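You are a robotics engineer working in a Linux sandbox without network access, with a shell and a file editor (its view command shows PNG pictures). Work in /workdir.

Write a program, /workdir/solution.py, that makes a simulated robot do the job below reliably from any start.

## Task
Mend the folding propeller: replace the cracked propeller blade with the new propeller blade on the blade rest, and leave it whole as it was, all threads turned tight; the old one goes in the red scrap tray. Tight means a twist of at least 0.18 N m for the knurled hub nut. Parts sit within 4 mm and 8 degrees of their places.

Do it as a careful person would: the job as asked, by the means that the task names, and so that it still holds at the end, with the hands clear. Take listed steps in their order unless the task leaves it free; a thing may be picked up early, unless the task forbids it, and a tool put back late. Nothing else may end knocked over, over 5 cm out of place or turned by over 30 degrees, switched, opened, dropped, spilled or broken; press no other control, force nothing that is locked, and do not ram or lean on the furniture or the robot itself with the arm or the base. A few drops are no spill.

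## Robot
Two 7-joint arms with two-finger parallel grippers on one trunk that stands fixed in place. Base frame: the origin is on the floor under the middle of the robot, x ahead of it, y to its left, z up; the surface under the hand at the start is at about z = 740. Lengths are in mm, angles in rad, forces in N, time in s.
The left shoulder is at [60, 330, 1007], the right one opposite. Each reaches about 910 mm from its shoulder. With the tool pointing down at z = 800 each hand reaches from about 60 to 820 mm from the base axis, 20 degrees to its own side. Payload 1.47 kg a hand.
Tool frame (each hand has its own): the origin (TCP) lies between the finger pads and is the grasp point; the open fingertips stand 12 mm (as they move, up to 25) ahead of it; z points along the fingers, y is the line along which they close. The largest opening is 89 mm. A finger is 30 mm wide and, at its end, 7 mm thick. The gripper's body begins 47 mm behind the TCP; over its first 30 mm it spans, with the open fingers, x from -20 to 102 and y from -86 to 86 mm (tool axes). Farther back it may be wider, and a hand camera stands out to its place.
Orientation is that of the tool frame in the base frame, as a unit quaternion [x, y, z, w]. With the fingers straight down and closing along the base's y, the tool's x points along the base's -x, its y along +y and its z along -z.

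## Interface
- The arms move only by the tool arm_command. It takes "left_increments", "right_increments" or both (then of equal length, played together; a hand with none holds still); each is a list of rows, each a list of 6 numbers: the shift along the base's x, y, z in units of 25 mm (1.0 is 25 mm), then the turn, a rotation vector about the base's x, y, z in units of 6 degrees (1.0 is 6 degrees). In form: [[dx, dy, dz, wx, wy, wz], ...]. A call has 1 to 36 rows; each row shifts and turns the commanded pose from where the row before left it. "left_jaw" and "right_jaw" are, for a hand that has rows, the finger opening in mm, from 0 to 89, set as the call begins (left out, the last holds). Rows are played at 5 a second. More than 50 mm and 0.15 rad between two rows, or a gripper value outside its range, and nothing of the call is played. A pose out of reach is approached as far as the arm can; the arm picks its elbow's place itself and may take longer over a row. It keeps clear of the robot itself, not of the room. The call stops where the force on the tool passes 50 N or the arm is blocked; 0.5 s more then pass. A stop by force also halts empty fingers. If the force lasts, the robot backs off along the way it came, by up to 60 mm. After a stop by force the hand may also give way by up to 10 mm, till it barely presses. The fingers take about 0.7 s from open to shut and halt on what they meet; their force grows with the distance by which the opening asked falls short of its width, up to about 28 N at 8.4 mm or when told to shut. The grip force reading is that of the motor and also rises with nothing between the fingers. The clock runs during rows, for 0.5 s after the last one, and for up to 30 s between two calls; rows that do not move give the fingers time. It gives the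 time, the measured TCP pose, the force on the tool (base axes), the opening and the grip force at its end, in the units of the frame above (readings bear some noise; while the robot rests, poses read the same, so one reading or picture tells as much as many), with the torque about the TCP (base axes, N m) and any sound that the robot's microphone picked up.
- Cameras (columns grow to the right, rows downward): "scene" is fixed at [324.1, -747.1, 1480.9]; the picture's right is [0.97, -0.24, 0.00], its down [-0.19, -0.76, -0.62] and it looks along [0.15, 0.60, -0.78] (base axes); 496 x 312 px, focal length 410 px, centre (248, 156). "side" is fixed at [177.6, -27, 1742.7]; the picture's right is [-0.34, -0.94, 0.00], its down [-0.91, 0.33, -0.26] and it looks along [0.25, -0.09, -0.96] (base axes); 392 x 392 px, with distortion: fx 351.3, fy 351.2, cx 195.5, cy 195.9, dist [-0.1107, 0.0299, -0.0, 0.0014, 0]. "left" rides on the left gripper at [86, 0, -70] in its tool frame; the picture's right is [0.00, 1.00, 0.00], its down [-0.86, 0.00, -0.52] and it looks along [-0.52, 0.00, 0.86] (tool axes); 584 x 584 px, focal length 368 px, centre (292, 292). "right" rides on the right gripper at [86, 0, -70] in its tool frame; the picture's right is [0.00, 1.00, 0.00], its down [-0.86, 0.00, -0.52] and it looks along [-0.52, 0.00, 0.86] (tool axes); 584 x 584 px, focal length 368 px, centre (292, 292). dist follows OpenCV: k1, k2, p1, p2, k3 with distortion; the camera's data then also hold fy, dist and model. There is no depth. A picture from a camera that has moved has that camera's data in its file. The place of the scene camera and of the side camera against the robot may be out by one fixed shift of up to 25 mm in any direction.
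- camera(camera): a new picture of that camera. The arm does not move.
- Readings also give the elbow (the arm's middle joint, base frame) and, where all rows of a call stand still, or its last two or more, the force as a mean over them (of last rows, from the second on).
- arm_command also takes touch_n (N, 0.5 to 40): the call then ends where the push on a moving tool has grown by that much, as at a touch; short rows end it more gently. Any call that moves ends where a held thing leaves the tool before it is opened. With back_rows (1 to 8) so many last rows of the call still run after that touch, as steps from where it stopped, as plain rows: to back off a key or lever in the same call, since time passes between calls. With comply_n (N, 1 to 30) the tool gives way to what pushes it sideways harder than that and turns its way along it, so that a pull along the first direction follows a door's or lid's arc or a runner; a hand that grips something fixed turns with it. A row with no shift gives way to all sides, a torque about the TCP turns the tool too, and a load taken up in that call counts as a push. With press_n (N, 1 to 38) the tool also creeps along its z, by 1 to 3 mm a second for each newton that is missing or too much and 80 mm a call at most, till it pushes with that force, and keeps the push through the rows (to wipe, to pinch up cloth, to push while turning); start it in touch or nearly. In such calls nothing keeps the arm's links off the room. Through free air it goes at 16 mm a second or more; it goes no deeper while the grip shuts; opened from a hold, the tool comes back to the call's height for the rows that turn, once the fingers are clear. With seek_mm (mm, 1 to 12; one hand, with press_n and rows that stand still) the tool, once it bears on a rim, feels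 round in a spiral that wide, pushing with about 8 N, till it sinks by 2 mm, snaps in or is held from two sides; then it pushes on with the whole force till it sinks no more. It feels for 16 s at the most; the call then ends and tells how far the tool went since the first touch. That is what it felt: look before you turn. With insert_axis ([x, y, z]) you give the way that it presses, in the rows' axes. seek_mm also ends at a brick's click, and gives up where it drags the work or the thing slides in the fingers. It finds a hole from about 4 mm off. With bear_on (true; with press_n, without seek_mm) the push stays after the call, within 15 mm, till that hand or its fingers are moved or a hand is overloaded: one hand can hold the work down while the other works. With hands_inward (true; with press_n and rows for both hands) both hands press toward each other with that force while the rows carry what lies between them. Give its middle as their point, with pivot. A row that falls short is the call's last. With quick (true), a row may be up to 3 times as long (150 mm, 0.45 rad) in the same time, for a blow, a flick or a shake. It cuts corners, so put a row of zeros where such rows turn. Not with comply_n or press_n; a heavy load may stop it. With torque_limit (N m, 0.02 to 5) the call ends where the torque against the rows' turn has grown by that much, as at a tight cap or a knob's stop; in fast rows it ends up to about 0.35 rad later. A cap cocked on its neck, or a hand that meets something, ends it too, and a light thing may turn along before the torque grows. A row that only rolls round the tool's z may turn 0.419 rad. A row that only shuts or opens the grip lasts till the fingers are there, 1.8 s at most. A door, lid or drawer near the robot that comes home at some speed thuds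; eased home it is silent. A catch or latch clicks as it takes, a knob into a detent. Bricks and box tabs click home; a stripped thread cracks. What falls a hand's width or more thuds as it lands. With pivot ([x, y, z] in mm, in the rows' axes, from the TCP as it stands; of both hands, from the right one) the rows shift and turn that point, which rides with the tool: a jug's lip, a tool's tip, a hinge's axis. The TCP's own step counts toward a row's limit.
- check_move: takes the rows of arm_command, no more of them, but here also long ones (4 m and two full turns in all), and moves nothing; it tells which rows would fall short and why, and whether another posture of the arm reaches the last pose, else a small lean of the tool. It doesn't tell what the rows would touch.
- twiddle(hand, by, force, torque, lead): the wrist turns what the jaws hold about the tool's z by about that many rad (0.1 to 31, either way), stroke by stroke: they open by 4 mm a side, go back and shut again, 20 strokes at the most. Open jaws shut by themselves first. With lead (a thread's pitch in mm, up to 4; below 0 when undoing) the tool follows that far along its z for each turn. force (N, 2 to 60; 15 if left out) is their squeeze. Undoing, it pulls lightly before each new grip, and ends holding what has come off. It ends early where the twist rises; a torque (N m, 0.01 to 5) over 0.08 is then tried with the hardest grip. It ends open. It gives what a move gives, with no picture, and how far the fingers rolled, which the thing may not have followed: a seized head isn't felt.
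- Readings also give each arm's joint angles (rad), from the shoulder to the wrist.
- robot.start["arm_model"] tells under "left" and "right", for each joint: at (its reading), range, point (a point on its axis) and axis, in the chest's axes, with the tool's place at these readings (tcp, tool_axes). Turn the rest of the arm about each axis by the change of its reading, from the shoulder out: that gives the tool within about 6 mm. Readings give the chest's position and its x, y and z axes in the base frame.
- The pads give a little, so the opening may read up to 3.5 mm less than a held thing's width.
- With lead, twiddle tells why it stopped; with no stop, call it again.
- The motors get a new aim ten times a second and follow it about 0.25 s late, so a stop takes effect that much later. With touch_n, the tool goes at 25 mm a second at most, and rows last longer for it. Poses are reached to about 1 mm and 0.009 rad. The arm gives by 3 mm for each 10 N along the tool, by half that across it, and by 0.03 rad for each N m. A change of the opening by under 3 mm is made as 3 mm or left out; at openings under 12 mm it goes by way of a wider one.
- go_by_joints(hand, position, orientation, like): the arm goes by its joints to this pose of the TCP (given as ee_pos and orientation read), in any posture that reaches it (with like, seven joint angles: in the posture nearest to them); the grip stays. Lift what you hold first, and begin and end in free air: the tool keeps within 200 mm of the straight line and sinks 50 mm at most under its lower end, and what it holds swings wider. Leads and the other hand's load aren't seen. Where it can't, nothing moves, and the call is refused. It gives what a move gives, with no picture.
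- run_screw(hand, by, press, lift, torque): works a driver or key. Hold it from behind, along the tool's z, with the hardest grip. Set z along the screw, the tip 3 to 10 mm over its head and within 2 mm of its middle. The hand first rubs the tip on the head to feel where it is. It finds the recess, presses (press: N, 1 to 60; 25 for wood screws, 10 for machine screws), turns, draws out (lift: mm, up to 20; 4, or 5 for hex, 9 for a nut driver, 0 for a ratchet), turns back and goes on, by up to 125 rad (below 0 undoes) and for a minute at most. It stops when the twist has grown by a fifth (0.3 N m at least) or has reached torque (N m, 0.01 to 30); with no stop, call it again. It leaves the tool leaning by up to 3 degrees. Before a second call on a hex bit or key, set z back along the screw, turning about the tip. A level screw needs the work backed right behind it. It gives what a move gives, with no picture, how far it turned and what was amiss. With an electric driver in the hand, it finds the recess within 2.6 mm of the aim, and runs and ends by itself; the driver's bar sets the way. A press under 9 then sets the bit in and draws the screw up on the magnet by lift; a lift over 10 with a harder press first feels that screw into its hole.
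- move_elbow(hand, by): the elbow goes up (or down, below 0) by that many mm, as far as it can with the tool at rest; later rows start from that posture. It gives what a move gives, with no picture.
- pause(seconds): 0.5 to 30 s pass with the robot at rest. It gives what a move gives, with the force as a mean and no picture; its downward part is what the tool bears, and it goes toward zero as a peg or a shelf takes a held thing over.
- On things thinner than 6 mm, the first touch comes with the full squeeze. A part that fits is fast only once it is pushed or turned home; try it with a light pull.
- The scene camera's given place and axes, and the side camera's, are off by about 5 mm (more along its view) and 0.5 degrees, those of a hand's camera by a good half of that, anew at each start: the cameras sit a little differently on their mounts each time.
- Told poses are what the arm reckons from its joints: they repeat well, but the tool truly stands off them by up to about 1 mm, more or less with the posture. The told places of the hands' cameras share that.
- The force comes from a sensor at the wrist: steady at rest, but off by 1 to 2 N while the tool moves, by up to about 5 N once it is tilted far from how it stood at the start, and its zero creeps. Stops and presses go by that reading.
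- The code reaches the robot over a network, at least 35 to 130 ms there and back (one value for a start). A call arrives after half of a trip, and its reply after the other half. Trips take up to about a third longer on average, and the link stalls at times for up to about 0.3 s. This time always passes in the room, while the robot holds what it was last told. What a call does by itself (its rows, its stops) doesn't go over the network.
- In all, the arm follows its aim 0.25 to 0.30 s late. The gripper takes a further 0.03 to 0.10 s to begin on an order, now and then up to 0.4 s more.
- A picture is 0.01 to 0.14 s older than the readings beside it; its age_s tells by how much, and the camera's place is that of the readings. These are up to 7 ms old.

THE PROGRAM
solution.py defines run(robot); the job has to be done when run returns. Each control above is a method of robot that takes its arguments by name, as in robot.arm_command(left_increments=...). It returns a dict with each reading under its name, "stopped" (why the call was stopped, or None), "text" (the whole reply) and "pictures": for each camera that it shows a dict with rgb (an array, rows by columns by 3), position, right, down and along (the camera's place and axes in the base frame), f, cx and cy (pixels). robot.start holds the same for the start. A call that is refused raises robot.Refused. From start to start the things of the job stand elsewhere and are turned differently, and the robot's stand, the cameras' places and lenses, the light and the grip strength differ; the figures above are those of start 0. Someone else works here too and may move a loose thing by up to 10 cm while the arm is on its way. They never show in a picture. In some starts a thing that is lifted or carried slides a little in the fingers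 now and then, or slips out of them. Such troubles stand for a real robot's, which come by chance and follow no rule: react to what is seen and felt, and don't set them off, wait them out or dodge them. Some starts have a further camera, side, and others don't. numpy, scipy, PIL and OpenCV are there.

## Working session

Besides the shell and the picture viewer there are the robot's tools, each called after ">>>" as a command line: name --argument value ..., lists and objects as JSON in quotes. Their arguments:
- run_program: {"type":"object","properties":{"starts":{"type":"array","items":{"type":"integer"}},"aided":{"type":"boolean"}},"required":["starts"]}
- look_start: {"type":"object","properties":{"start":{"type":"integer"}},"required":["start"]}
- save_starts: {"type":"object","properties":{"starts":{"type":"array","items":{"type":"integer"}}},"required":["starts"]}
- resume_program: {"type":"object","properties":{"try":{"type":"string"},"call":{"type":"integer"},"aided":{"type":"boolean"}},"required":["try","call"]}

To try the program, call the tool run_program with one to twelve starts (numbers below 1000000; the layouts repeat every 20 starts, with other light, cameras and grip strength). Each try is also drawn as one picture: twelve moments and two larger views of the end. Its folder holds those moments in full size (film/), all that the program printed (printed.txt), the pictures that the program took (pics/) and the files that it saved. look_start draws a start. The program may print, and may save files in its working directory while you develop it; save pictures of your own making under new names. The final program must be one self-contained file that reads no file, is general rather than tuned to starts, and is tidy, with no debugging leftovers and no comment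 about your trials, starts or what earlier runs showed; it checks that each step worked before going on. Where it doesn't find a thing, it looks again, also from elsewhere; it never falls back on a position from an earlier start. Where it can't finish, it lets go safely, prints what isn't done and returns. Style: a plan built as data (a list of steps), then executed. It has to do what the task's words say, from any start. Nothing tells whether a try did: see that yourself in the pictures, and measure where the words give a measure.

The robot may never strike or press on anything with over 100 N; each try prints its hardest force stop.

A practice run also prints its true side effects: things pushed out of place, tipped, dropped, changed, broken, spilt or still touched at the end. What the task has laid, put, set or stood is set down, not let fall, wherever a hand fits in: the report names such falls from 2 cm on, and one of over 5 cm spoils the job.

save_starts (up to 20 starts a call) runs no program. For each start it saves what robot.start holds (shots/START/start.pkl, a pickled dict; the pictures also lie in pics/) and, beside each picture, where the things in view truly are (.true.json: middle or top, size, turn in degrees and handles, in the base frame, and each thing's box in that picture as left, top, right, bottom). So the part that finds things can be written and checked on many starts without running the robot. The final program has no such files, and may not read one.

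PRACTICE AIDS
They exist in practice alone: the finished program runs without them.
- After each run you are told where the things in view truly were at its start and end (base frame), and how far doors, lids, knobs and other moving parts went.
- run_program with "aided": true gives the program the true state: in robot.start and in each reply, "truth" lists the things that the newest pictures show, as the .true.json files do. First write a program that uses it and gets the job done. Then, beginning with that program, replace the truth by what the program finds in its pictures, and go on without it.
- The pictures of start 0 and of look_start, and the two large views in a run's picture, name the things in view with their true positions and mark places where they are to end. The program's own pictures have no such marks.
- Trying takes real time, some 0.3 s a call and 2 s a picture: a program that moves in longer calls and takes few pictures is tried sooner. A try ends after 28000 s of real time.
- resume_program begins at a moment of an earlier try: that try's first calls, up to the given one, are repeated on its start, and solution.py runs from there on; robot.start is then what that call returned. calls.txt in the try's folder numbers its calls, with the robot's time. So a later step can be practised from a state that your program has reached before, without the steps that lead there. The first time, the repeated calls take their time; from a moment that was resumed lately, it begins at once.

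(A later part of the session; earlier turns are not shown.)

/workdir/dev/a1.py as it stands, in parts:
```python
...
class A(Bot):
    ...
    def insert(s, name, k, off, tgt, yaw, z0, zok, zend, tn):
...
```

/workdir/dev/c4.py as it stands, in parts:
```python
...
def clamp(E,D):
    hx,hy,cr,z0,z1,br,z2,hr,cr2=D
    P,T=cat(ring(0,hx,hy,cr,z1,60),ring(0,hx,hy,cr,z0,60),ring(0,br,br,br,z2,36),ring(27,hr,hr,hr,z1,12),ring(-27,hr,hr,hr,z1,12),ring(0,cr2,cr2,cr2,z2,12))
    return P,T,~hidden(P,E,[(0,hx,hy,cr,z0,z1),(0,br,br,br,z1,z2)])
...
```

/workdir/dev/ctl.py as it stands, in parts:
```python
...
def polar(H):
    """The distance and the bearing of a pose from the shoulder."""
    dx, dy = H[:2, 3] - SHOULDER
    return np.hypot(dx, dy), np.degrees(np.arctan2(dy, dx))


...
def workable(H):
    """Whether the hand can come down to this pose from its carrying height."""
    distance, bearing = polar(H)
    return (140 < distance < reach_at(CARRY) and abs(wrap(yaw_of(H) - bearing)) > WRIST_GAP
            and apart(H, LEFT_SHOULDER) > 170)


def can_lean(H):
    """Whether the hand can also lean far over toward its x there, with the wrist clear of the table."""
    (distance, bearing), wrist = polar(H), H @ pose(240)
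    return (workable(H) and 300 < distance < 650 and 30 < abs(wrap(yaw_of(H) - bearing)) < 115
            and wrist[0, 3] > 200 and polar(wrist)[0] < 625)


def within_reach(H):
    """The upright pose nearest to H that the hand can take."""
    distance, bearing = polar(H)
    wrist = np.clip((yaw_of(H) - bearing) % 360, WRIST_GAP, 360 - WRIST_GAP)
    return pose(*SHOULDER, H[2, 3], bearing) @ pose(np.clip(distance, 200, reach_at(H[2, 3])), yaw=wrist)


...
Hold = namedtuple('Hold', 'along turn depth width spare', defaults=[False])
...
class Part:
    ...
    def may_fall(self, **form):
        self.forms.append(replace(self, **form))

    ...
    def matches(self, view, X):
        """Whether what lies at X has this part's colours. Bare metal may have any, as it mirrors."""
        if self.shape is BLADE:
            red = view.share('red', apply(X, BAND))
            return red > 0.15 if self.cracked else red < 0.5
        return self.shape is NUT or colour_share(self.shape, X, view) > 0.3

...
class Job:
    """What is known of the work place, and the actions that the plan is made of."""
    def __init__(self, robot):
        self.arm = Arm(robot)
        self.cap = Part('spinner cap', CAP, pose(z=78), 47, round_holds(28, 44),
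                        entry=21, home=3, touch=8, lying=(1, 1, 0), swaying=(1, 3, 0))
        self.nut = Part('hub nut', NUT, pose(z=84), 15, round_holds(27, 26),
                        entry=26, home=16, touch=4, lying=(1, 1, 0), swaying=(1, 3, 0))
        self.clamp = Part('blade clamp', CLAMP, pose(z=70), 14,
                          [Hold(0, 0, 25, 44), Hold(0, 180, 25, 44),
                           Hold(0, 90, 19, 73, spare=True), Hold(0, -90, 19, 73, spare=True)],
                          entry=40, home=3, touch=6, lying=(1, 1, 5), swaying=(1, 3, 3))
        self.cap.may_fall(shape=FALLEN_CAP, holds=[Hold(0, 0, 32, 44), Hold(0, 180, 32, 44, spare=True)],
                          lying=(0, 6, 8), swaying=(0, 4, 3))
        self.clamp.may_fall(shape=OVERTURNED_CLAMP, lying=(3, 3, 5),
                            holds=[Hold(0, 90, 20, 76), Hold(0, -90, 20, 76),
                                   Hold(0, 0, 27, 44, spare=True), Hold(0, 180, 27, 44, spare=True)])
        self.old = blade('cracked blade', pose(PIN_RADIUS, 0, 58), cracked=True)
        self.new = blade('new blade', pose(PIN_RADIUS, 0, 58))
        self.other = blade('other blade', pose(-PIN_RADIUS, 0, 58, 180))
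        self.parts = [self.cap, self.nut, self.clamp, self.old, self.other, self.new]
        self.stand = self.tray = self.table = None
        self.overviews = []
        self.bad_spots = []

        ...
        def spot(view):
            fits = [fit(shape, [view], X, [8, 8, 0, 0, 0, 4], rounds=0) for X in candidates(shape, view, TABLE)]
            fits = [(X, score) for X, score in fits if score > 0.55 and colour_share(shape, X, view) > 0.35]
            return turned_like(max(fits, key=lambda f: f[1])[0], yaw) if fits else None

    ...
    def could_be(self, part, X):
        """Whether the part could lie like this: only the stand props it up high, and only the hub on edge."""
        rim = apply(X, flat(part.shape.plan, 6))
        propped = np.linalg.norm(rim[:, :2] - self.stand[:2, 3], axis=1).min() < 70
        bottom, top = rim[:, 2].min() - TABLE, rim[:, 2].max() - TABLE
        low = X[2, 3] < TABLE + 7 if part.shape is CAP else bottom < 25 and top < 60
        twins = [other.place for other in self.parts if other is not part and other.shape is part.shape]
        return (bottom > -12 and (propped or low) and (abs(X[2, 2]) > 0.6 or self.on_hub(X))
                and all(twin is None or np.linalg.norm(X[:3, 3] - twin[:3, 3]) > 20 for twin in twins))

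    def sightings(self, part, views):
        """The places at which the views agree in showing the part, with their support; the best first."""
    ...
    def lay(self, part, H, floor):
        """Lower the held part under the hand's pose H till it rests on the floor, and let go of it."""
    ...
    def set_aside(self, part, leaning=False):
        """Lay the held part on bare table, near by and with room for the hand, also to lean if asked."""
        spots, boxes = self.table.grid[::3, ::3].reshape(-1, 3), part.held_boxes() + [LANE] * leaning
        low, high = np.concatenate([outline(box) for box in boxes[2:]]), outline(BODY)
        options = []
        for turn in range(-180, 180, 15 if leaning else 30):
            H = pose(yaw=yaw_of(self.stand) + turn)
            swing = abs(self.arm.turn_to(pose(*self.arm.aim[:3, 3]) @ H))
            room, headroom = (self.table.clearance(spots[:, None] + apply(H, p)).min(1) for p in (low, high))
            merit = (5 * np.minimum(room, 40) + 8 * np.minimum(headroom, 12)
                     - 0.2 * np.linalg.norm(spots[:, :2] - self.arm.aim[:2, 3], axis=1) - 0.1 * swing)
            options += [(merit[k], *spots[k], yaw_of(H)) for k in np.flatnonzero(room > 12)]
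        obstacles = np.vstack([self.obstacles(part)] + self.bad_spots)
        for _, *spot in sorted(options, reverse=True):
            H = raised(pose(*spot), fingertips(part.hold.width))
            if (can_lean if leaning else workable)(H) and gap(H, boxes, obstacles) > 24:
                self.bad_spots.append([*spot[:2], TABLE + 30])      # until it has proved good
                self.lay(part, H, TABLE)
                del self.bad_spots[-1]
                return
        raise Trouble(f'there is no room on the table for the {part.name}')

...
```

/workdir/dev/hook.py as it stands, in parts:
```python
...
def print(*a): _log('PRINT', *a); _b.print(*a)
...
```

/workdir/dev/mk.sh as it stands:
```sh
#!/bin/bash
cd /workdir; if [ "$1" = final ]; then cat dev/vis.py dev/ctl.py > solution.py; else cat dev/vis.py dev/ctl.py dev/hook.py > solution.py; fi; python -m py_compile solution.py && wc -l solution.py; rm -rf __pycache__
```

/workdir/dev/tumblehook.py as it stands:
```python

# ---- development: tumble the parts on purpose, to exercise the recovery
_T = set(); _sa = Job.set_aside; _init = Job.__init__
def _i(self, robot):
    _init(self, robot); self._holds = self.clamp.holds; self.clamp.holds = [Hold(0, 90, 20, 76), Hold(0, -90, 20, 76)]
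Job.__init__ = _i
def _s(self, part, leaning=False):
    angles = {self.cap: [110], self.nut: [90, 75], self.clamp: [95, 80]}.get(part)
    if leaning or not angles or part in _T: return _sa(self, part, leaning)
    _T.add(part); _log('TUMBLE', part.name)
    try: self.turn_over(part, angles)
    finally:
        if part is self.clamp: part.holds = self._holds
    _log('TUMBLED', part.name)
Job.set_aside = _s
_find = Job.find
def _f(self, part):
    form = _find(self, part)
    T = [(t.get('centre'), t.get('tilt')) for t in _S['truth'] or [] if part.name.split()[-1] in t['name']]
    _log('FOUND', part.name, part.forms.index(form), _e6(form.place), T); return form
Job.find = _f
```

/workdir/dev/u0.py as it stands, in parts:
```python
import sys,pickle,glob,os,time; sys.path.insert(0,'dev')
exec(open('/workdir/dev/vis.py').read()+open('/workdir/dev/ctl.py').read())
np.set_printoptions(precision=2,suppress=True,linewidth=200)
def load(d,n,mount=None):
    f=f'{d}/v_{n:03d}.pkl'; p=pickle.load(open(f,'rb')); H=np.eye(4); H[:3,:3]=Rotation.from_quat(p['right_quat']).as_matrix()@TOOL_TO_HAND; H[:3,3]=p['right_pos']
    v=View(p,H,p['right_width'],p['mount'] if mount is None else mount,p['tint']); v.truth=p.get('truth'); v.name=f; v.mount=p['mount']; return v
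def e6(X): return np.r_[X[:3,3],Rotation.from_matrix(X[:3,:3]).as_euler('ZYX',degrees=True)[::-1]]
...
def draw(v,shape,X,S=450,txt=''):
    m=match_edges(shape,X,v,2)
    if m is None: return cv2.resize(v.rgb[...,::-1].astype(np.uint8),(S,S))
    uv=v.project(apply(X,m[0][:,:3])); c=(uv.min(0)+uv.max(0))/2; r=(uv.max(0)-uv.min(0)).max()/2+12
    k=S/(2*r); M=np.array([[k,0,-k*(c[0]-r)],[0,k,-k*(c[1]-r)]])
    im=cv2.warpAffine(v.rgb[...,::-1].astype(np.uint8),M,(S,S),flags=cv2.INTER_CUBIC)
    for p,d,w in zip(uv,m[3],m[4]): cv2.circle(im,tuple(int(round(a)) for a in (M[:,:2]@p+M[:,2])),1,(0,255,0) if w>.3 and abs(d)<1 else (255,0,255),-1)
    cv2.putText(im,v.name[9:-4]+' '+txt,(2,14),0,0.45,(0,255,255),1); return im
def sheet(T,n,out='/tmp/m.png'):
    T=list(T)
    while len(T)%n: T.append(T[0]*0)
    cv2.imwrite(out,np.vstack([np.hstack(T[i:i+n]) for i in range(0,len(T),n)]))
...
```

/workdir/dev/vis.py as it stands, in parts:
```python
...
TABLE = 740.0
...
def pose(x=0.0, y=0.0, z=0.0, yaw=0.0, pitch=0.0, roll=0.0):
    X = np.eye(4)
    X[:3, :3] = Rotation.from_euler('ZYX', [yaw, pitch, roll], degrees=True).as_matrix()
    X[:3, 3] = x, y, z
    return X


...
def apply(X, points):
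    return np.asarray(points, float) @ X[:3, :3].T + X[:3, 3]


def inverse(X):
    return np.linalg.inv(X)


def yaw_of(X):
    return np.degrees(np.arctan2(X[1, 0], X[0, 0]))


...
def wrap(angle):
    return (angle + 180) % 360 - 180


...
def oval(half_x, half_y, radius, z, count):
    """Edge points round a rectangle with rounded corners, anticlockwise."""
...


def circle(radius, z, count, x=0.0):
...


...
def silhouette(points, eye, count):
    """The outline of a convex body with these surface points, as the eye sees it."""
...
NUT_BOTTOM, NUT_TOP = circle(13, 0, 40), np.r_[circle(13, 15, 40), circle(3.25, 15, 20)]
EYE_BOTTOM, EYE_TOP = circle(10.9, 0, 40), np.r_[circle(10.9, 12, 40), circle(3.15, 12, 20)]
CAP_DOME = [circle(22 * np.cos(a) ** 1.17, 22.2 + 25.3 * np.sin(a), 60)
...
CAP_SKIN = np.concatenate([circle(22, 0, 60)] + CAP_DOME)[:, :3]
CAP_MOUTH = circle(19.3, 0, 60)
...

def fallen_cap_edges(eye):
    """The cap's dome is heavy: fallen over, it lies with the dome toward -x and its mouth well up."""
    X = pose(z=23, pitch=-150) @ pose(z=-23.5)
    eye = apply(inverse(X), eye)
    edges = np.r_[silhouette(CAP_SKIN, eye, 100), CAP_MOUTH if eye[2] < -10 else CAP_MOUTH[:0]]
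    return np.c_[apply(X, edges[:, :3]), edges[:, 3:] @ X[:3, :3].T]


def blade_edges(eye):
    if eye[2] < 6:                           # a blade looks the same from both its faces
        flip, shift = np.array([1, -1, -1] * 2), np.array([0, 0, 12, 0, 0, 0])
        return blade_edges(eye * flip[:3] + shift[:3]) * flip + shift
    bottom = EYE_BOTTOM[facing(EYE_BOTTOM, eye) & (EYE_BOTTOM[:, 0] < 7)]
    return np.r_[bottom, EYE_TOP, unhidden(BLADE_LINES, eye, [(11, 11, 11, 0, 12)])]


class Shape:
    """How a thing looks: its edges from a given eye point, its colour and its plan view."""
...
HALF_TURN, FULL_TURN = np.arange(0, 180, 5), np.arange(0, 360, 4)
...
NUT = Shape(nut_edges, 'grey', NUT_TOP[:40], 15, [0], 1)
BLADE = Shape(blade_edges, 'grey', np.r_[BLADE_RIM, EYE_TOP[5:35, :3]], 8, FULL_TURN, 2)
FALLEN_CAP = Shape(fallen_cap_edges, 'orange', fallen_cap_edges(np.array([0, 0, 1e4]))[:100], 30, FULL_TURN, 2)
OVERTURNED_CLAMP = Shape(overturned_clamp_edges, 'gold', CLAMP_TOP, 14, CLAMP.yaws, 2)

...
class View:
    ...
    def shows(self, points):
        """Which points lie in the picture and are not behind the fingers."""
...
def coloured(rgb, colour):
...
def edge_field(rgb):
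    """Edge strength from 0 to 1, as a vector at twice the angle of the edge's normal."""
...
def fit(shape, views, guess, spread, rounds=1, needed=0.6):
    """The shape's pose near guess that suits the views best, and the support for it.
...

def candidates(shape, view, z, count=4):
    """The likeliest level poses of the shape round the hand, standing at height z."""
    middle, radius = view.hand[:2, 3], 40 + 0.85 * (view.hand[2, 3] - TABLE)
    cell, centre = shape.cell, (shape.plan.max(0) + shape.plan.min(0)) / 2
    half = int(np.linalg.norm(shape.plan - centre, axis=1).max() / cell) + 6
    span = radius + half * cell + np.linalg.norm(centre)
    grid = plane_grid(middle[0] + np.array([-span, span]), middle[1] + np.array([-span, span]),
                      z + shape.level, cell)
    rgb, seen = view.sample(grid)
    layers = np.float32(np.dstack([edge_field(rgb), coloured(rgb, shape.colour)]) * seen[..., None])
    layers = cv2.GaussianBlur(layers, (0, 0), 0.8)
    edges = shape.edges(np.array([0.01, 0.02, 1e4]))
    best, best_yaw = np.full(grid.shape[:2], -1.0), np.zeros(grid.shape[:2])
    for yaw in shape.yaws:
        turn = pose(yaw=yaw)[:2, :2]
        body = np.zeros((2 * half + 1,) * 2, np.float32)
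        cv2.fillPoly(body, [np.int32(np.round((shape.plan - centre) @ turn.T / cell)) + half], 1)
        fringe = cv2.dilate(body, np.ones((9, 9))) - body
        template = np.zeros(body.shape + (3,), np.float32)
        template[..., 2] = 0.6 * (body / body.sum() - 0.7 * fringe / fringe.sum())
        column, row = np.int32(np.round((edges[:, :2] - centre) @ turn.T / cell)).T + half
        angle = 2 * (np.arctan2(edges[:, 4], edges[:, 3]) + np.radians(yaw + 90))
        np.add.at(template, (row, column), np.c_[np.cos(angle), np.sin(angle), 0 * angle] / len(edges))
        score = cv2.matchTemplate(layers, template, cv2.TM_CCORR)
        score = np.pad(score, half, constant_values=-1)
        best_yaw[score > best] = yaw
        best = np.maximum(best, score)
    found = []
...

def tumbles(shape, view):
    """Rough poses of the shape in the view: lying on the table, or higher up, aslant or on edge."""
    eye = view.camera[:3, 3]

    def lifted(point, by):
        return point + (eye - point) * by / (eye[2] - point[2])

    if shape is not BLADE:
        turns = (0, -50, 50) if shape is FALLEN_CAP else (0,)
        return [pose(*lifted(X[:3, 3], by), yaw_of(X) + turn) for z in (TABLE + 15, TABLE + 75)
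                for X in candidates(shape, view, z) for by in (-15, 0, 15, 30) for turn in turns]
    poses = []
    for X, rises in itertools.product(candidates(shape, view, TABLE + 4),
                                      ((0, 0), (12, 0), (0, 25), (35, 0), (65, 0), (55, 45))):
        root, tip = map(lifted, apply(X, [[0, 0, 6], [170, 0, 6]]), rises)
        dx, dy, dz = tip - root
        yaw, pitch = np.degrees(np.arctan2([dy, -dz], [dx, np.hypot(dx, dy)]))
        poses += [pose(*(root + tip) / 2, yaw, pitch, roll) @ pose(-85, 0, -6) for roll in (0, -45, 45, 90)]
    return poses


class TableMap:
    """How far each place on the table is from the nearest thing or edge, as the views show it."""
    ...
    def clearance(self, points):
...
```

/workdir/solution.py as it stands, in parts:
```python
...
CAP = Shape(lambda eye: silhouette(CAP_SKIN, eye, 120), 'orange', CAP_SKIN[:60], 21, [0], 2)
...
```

```bash
cd /workdir; python - <<'E'
v=open('dev/vis.py').read(); c=open('dev/ctl.py').read()
def rep(s,a,b):
    assert s.count(a)==1,(a,s.count(a)); return s.replace(a,b)
old=v[v.index('def fallen_cap_edges'):v.index('def blade_edges')]
v=rep(v,old,'''def tipped_edges(skin, face, X, eye):
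    """A round part tipped over to pose X: its outline, and its lower face if that is in sight."""
    eye = apply(inverse(X), eye)
    edges = np.r_[silhouette(skin, eye, 100), face if eye[2] < -10 else face[:0]]
    return np.c_[apply(X, edges[:, :3]), edges[:, 3:] @ X[:3, :3].T]


def fallen_cap_edges(eye):
    """The cap's dome is heavy: fallen over, it lies with the dome toward -x and its mouth well up."""
    return tipped_edges(CAP_SKIN, CAP_MOUTH, pose(z=23, pitch=-150) @ pose(z=-23.5), eye)


def fallen_nut_edges(eye):
    X = pose(z=12.5, pitch=np.copysign(90, -eye[0])) @ pose(z=-7.5)
    return tipped_edges(NUT_SKIN, np.r_[NUT_BOTTOM, circle(3.25, 0, 20)], X, eye)


''')
v=rep(v,"EYE_BOTTOM, EYE_TOP =","NUT_SKIN = np.r_[NUT_BOTTOM, NUT_TOP][:, :3]\nEYE_BOTTOM, EYE_TOP =")
v=rep(v,"OVERTURNED_CLAMP = Shape(","FALLEN_NUT = Shape(fallen_nut_edges, 'grey', oval(7.5, 13, 1, 0, 40), 16, HALF_TURN[::2], 1)\nOVERTURNED_CLAMP = Shape(")
old=c[c.index('def can_lean'):c.index('def within_reach')]
c=rep(c,old,'''def can_lean(H):
    """Whether the hand can also lean back there, and far over toward its x."""
    (distance, bearing), wrist_back, wrist_over = polar(H), H @ pose(-135), H @ pose(240)
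    return (workable(H) and distance > 300 and abs(wrap(yaw_of(H) - bearing)) > 30 and wrist_over[0, 3] > 200
            and polar(wrist_back)[0] < 690 and 180 < polar(wrist_over)[0] < 625)


''')
c=rep(c,"return self.shape is NUT or colour","return self.shape in (NUT, FALLEN_NUT) or colour")
c=rep(c,"        self.clamp.may_fall(","        self.nut.may_fall(shape=FALLEN_NUT, height=25, holds=[Hold(0, 0, 27, 26), Hold(0, 180, 27, 26)],\n                          lying=(0, 0, 8), swaying=(0, 4, 3))\n        self.clamp.may_fall(")
c=rep(c,'''                self.bad_spots.append([*spot[:2], TABLE + 30])      # until it has proved good
                self.lay(part, H, TABLE)
                del self.bad_spots[-1]
                return''','''                self.bad_spots.append([*spot[:2], TABLE + 30])      # in case this one is taken after all
                self.lay(part, H, TABLE)
                return self.bad_spots.clear()''')
open('dev/vis.py','w').write(v); open('dev/ctl.py','w').write(c)
E
cat > dev/u5.py <<'E'
import sys,re; sys.path.insert(0,'dev'); exec(open('dev/u0.py').read().split("if __name__")[0])
class R:
    start={'right_ee_pos':[400,0,1000],'right_orientation':[0,1,0,0]}
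def work(a):
    d,ks=a
    L=open(d+'/log.txt').read().split('\n')
    st=[l for l in L if ' mount ' in l][0]; S=[float(x) for x in st.split('stand [')[1].strip(' ]').split()]; S=pose(S[0],S[1],740,S[5])
    job=Job(R); job.stand=S; V=[load(d,k) for k in ks]
    T=[(t.get('centre'),t.get('tilt')) for v in V for t in v.truth or [] if 'nut' in t['name']][:1]
    out=[(s,i,X) for i,f in enumerate(job.nut.forms) for X,s in job.sightings(f,V)]
    return d[5:]+f' {ks} {T} '+' | '.join(f'{s:.2f} f{i} {e6(X).round(0).astype(int)}' for s,i,X in sorted(out,key=lambda a:-a[0]))
if __name__=='__main__':
    from multiprocessing import Pool
    cv2.setNumThreads(1); C=[]
    for d in sorted(glob.glob('runs/0[23]*')):
        try: t=open(d+'/log.txt').read()
        except: continue
        for k in ('hub nut slipped','TUMBLED hub'):
            if k in t and os.path.exists(d+'/v_001.pkl'):
                P=[int(x) for x in re.findall(r'PIC (\d+)',t.split(k)[1])[:2]]
                if len(P)==2: C.append((d,P)); break
    with Pool(2) as p:
        for r in p.imap(work,C): print(r)
E
python dev/u5.py | cut -c1-260
```

```text
020_start75 [37, 38] [] 0.84 f0 [ 374 -116  741    1   -1    0] | 0.84 f0 [ 373 -116  741    1   -1    0]
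024_start112 [18, 19] [([407.0, 41.0, 747.0], 0)] 0.72 f0 [407  47 742  24   1   0] | 0.72 f0 [407  47 742  24   2   0] | 0.64 f1 [ 218 -113  731    0    0   87] | 0.60 f1 [ 223 -114  740    0    0   86]
024_start116 [51, 52] [([507.0, -96.0, 747.0], 0)] 0.70 f0 [508 -95 741  -3   1   0] | 0.67 f0 [509 -92 742  10  -2   0]
024_start117 [18, 19] [([450.0, 109.0, 761.0], 180)] 0.90 f0 [449 109 753  -2  -2   0] | 0.90 f0 [449 109 753  -2  -2   0]
024_start119 [18, 19] [([437.0, -167.0, 747.0], 180)] 0.82 f0 [ 437 -164  740    5    3    0] | 0.82 f0 [ 437 -164  740    5    3    0]
028_start121 [38, 39] [] 0.73 f0 [412 -46 740   8  -1   0] | 0.73 f0 [412 -46 740   9  -1   0]
028_start92 [19, 20] [] 0.76 f0 [508 -11 739  -2   1   0] | 0.73 f0 [508  -8 741   9  -1   0]
030_start0 [35, 36] [] 0.76 f0 [ 603 -210  741    7   -1    0] | 0.75 f0 [ 602 -210  741    8    0    0]
030_start5 [33, 34] [] 0.87 f0 [ 273 -689  739   10    8   -1] | 0.87 f0 [ 273 -689  739   11    8    1]
030_start8 [70, 71] [([520.0, 54.0, 747.0], 180)] 
031_start0 [42, 43] [([602.0, -211.0, 747.0], 180)] 0.78 f0 [ 601 -211  739   -1    1    0] | 0.76 f0 [ 602 -209  740    7   -1    0]
031_start11 [33, 34] [([563.0, -362.0, 747.0], 180)] 0.73 f0 [ 563 -360  742    7    0    0] | 0.73 f0 [ 563 -361  741    6    0    0]
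031_start14 [32, 33] [([642.0, -66.0, 747.0], 180)] 0.76 f0 [644 -63 740   9  -2   0] | 0.75 f0 [644 -63 740   9  -2   0]
031_start8 [27, 28] [([552.0, -10.0, 752.0], 90)] 
032_start17 [57, 58] [([459.0, -47.0, 752.0], 90)] 
032_start3 [27, 28] [([546.0, -534.0, 747.0], 180)] 0.71 f0 [ 546 -533  739   11   -1    0] | 0.70 f0 [ 547 -532  739   11   -1    0]
032_start5 [27, 28] [([274.0, -694.0, 747.0], 180)] 0.87 f0 [ 271 -691  740   11    8    0] | 0.86 f0 [ 271 -691  739   11    8    1]
032_start8 [63, 64] [([377.0, 114.0, 752.0], 90)] 0.74 f1 [377 114 740   0   0 151] | 0.74 f1 [377 114 740   0   0 151] | 0.66 f0 [295 102 742  -2 -14   0] | 0.66 f0 [295 102 742  -3 -14   0]
```

```bash
cd /workdir; cat > dev/u6.py <<'E'
import sys,re; sys.path.insert(0,'dev'); exec(open('dev/u0.py').read().split("if __name__")[0])
T=[]
for d,ks,(x,y) in (('runs/031_start8',(27,28,31),(552,-10)),('runs/032_start17',(57,58),(459,-47)),('runs/032_start8',(63,64),(377,114)),('runs/030_start8',(70,),(520,54))):
    for k in ks:
        v=load(d,k); sh=NUT if '030' in d else FALLEN_NUT
        X,s=max((fit(sh,[v],pose(x,y,740,a),[2,2,1,0,0,8],0) for a in range(0,180,10)),key=lambda f:f[1])
        print(d,k,round(s,2),e6(X).round(0),[e6(c)[[0,1,5]].round(0) for c in candidates(sh,v,TABLE+15)])
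        T.append(draw(v,sh,X,300,f'{s:.2f}'))
sheet(T,4)
E
python dev/u6.py | sed 's/array//g; s/  */ /g'
```

```text
runs/031_start8 27 0.6 [553. -10. 740. 0. 0. 98.] [([763., 79., 90.]), ([360., 125., 10.]), ([693., 201., 80.]), ([361., 119., 10.])]
runs/031_start8 28 0.69 [553. -10. 740. 0. 0. 99.] [([763., 77., 80.]), ([ 667., -177., 0.]), ([364., 116., 10.]), ([691., -88., 60.])]
runs/031_start8 31 0.78 [552. -10. 739. 0. 0. 99.] [([578., -87., 40.]), ([602., -55., 50.]), ([569., -30., 40.]), ([533., -88., 20.])]
runs/032_start17 57 0.0 [459. -47. 740. 0. 0. 0.] [([ 210., -315., 0.]), ([ 659., -306., 10.]), ([ 653., -274., 10.]), ([ 658., -300., 10.])]
runs/032_start17 58 0.77 [460. -46. 740. 0. 0. 146.] [([ 720., -167., 10.]), ([ 721., -173., 10.]), ([ 719., -161., 10.]), ([ 722., -179., 10.])]
runs/032_start8 63 0.89 [377. 114. 740. 0. 0. -28.] [([304., 88., 10.]), ([321., -9., 0.]), ([709., 147., 40.]), ([303., 94., 10.])]
runs/032_start8 64 0.63 [376. 113. 739. 0. 0. 155.] [([393., 106., 150.]), ([354., 139., 20.]), ([305., 78., 10.]), ([365., 49., 0.])]
runs/030_start8 70 0.0 [520. 54. 740. 0. 0. 0.] [([ 300., -239., 0.]), ([ 381., -316., 0.]), ([ 304., -244., 0.]), ([ 385., -321., 0.])]
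```

View /tmp/m.png

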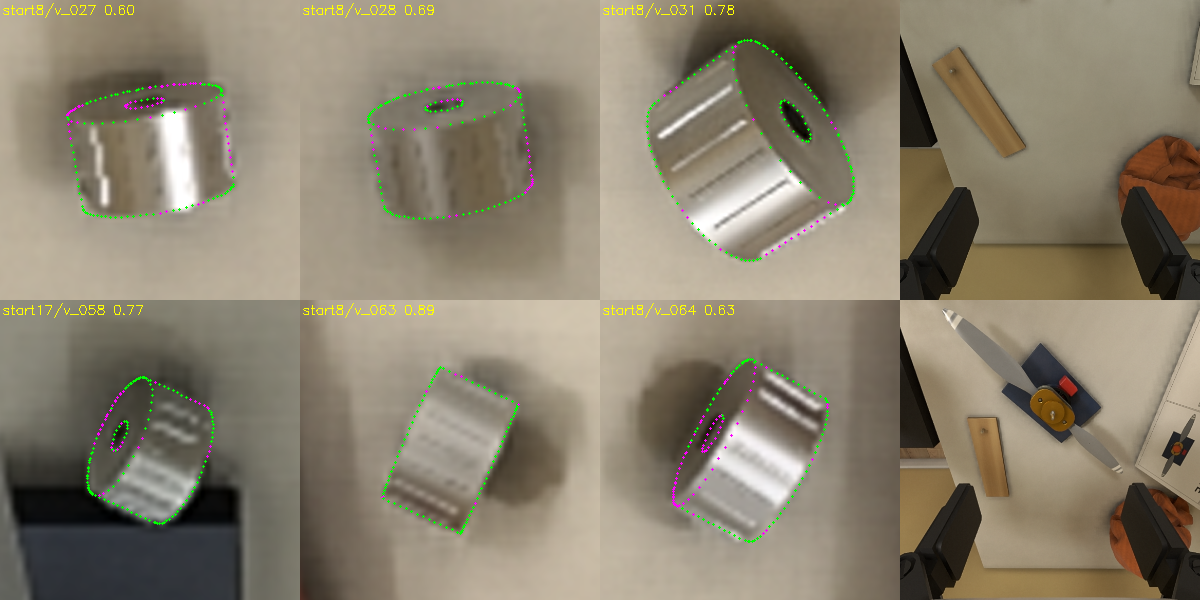

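```bash
cd /workdir; cat > dev/u7.py <<'E'
import sys,re; sys.path.insert(0,'dev')
src=open('dev/u0.py').read().split("if __name__")[0]; exec(src)
base=open('dev/vis.py').read(); cs=base[base.index('def candidates'):base.index('def tumbles')]
def variant(name,metal,k,w,f):
    s=cs.replace('def candidates','def '+name)
    if metal: s=s.replace('coloured(rgb, shape.colour)',"~((np.linalg.norm(edge_field(rgb), axis=2) < %s) & coloured(rgb, 'table'))"%metal)
    s=s.replace('np.ones((9, 9))',f'np.ones(({k},{k}))').replace('0.6 * (body',f'{w} * (body').replace('0.7 * fringe',f'{f} * fringe').replace('/ cell) + 6',f'/ cell) + {k//2+2}')
    exec(s,globals()); return globals()[name]
Vs=[variant('v0',0,9,.6,.7),variant('v1',.55,9,.6,.7),variant('v2',.55,21,.6,1),variant('v3',.55,21,1,1.5),variant('v4',.3,25,1,1.5),variant('v5',.3,31,1.5,2)]
def work(a):
    d,k=a; v=load(d,k); T=[t for t in v.truth or [] if 'nut' in t['name']]
    if not T or not v.shows(np.array([T[0]['centre']]))[0]: return None
    t=T[0]; sh=FALLEN_NUT if 45<t['tilt']<135 else NUT; out=[]
    for f in Vs:
        C=f(sh,v,TABLE+(0 if sh is NUT else 0),12); e=[np.hypot(*(X[:2,3]-t['centre'][:2])) for X in C]
        out.append(next((i for i,x in enumerate(e) if x<(7 if t['centre'][2]<755 else 16)),'-'))
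    return f"{d[5:]} {k} z={t['centre'][2]} tilt {t['tilt']} {out}"
if __name__=='__main__':
    from multiprocessing import Pool
    cv2.setNumThreads(1); C=[]
    for d in sorted(glob.glob('runs/0[23]*')):
        try: t=open(d+'/log.txt').read()
        except: continue
        for k in ('hub nut slipped','TUMBLED hub','DROP hub'):
            if k in t and os.path.exists(d+'/v_001.pkl'):
                C+=[(d,int(x)) for x in re.findall(r'PIC (\d+)',t.split(k)[1])[:2]]; break
    with Pool(2) as p:
        for r in p.imap(work,C):
            if r: print(r)
E
python dev/u7.py
```

```text
024_start112 18 z=747.0 tilt 0 [0, 10, '-', '-', '-', '-']
024_start112 19 z=747.0 tilt 0 [1, 0, 0, 0, 0, 0]
024_start116 51 z=747.0 tilt 0 [0, '-', 5, '-', '-', '-']
024_start116 52 z=747.0 tilt 0 [0, '-', '-', '-', '-', '-']
024_start117 18 z=761.0 tilt 180 [0, 2, 5, '-', '-', '-']
024_start117 19 z=761.0 tilt 180 [0, 0, 0, 2, 3, '-']
024_start119 18 z=747.0 tilt 180 [0, 5, 4, 10, '-', '-']
024_start119 19 z=747.0 tilt 180 [3, 7, 3, 4, '-', 5]
030_start8 71 z=747.0 tilt 180 ['-', '-', '-', '-', '-', '-']
031_start0 42 z=747.0 tilt 180 [0, 6, 5, '-', '-', '-']
031_start0 43 z=747.0 tilt 180 [0, 8, 8, '-', '-', '-']
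031_start11 33 z=747.0 tilt 180 [0, 3, 2, '-', '-', '-']
031_start11 34 z=747.0 tilt 180 [0, 4, 2, 10, '-', '-']
031_start14 32 z=747.0 tilt 180 [0, 5, 3, 9, '-', '-']
031_start14 33 z=747.0 tilt 180 [0, 9, 7, '-', '-', '-']
031_start8 27 z=752.0 tilt 90 ['-', '-', '-', 3, 8, 2]
031_start8 28 z=752.0 tilt 90 ['-', '-', '-', '-', '-', 7]
032_start17 58 z=752.0 tilt 90 ['-', 11, '-', '-', '-', '-']
032_start3 27 z=747.0 tilt 180 [0, 10, 3, 8, '-', '-']
032_start3 28 z=747.0 tilt 180 [0, 7, 1, 7, '-', '-']
032_start5 27 z=747.0 tilt 180 [1, 0, 0, 2, 2, '-']
032_start5 28 z=747.0 tilt 180 [0, 0, 0, 1, 1, 2]
032_start8 63 z=752.0 tilt 90 ['-', '-', '-', '-', '-', '-']
032_start8 64 z=752.0 tilt 90 ['-', 4, 4, 2, 11, 9]
```

```bash
cd /workdir; cat > dev/u8.py <<'E'
import sys,re; sys.path.insert(0,'dev'); exec(open('dev/u7.py').read().split("def work")[0])
for d,ks in (('runs/031_start8',(27,28)),('runs/032_start17',(58,)),('runs/032_start8',(63,64))):
    L=open(d+'/log.txt').read().split('\n'); st=[l for l in L if ' mount ' in l][0]; m=np.array([float(x) for x in st.split('mount [')[1].split(']')[0].split()])
    tm=TableMap([load(d,k,m) for k in (1,2,3)])
    for k in ks:
        v=load(d,k); t=[t for t in v.truth if 'nut' in t['name']][0]; out=[]
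        for f in Vs[:4]:
            C=f(FALLEN_NUT,v,TABLE,200); e=[np.hypot(*(X[:2,3]-t['centre'][:2])) for X in C if tm.clearance(X[:3,3])>6]
            out.append(next((i for i,x in enumerate(e) if x<9),'-'))
        C=candidates(NUT,v,TABLE,200); e=[np.hypot(*(X[:2,3]-t['centre'][:2])) for X in C]
        out.append(next((i for i,x in enumerate(e) if x<9),'-'))
        print(d,k,tm.clearance(np.array(t['centre'])),out)
E
python dev/u8.py
```

```text
runs/031_start8 27 105.53798 [20, 0, 0, 0, 5]
runs/031_start8 28 105.53798 [22, 27, 14, 2, 5]
runs/032_start17 58 4.0 [21, 1, 7, '-', 8]
runs/032_start8 63 12.0 [17, 3, 3, 4, 2]
runs/032_start8 64 12.0 ['-', 1, 1, 1, 138]
```

```bash
cd /workdir; python - <<'E'
v=open('dev/vis.py').read()
def rep(s,a,b):
    assert s.count(a)==1,(a,s.count(a)); return s.replace(a,b)
v=rep(v,'''    if shape is not BLADE:
        turns =''','''    if shape is FALLEN_NUT:                  # from afar it is just a spot of the nut's size
        return [X @ pose(yaw=turn) for X in candidates(NUT, view, TABLE, 12) for turn in (0, 45, 90, 135)]
    if shape is not BLADE:
        turns =''')
open('dev/vis.py','w').write(v)
E
time python dev/u5.py | cut -c1-230
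```

```text
020_start75 [37, 38] [] 0.84 f0 [ 374 -116  741    1   -1    0] | 0.84 f0 [ 373 -116  741    1   -1    0]
024_start112 [18, 19] [([407.0, 41.0, 747.0], 0)] 0.72 f0 [407  47 742  24   1   0] | 0.72 f0 [407  47 742  24   2   0] | 0.65 f1 [ 218 -113  730    0    0   87] | 0.64 f1 [ 219 -114  733    0    0   87]
024_start116 [51, 52] [([507.0, -96.0, 747.0], 0)] 0.70 f0 [508 -95 741  -3   1   0] | 0.67 f0 [509 -92 742  10  -2   0]
024_start117 [18, 19] [([450.0, 109.0, 761.0], 180)] 0.90 f0 [449 109 753  -2  -2   0] | 0.90 f0 [449 109 753  -2  -2   0] | 0.61 f1 [450 114 751   0   0  80] | 0.61 f1 [450 114 751   0   0  81]
024_start119 [18, 19] [([437.0, -167.0, 747.0], 180)] 0.82 f0 [ 437 -164  740    5    3    0] | 0.82 f0 [ 437 -164  740    5    3    0] | 0.56 f1 [ 449 -350  727    0    0  136]
028_start121 [38, 39] [] 0.73 f0 [412 -46 740   8  -1   0] | 0.73 f0 [412 -46 740   9  -1   0]
028_start92 [19, 20] [] 0.76 f0 [508 -11 739  -2   1   0] | 0.73 f0 [508  -8 741   9  -1   0]
030_start0 [35, 36] [] 0.76 f0 [ 603 -210  741    7   -1    0] | 0.75 f0 [ 602 -210  741    8    0    0]
030_start5 [33, 34] [] 0.87 f0 [ 273 -689  739   10    8   -1] | 0.87 f0 [ 273 -689  739   11    8    1] | 0.58 f1 [ 272 -690  723    0    0   90] | 0.57 f1 [ 272 -690  723    0    0   90]
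030_start8 [70, 71] [([520.0, 54.0, 747.0], 180)] 
031_start0 [42, 43] [([602.0, -211.0, 747.0], 180)] 0.78 f0 [ 601 -211  739   -1    1    0] | 0.76 f0 [ 602 -209  740    7   -1    0] | 0.59 f1 [ 606 -222  726    0    0  117]
031_start11 [33, 34] [([563.0, -362.0, 747.0], 180)] 0.73 f0 [ 563 -360  742    7    0    0] | 0.73 f0 [ 563 -361  741    6    0    0]
031_start14 [32, 33] [([642.0, -66.0, 747.0], 180)] 0.76 f0 [644 -63 740   9  -2   0] | 0.75 f0 [644 -63 740   9  -2   0] | 0.57 f1 [653 -68 729   0   0  -1] | 0.57 f1 [653 -68 729   0   0  -1]
031_start8 [27, 28] [([552.0, -10.0, 752.0], 90)] 0.61 f1 [564 -12 728   0   0  92] | 0.61 f1 [553 -10 738   0   0  99]
032_start17 [57, 58] [([459.0, -47.0, 752.0], 90)] 0.62 f1 [460 -47 741   0   0 148] | 0.59 f1 [453 -33 732   0   0  79]
032_start3 [27, 28] [([546.0, -534.0, 747.0], 180)] 0.71 f0 [ 546 -533  739   11   -1    0] | 0.70 f0 [ 547 -532  739   11   -1    0]
032_start5 [27, 28] [([274.0, -694.0, 747.0], 180)] 0.87 f0 [ 271 -691  740   11    8    0] | 0.86 f0 [ 271 -691  739   11    8    1] | 0.59 f1 [ 272 -694  733    0    0  100] | 0.59 f1 [ 272 -694  733    0    0  100]
032_start8 [63, 64] [([377.0, 114.0, 752.0], 90)] 0.75 f1 [299  37 734   0   0  97] | 0.74 f1 [377 114 740   0   0 151] | 0.66 f0 [295 102 742  -2 -14   0] | 0.66 f0 [295 102 742  -3 -14   0]
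real	0m57.442s
user	1m48.942s
sys	0m1.703s
```

```bash
cd /workdir; python - <<'E'
c=open('dev/ctl.py').read()
a="low = X[2, 3] < TABLE + 7 if part.shape is CAP else bottom < 25 and top < 60"
assert a in c
c=c.replace(a,"low = -5 < X[2, 3] - TABLE < 7 if part.shape in (CAP, FALLEN_NUT) else bottom < 25 and top < 60")
open('dev/ctl.py','w').write(c)
E
dev/mk.sh && cat dev/tumblehook.py >> solution.py; sed -i 's/self.nut: \[90, 75\], self.clamp/self.nut: [90] if int(self.stand[0, 3]) % 2 else [90, 75], self.clamp/' solution.py; tail -16 solution.py | head -6
```

```text
1430 solution.py
Job.__init__ = _i
def _s(self, part, leaning=False):
    angles = {self.cap: [110], self.nut: [90] if int(self.stand[0, 3]) % 2 else [90, 75], self.clamp: [95, 80]}.get(part)
    if leaning or not angles or part in _T: return _sa(self, part, leaning)
    _T.add(part); _log('TUMBLE', part.name)
    try: self.turn_over(part, angles)
```

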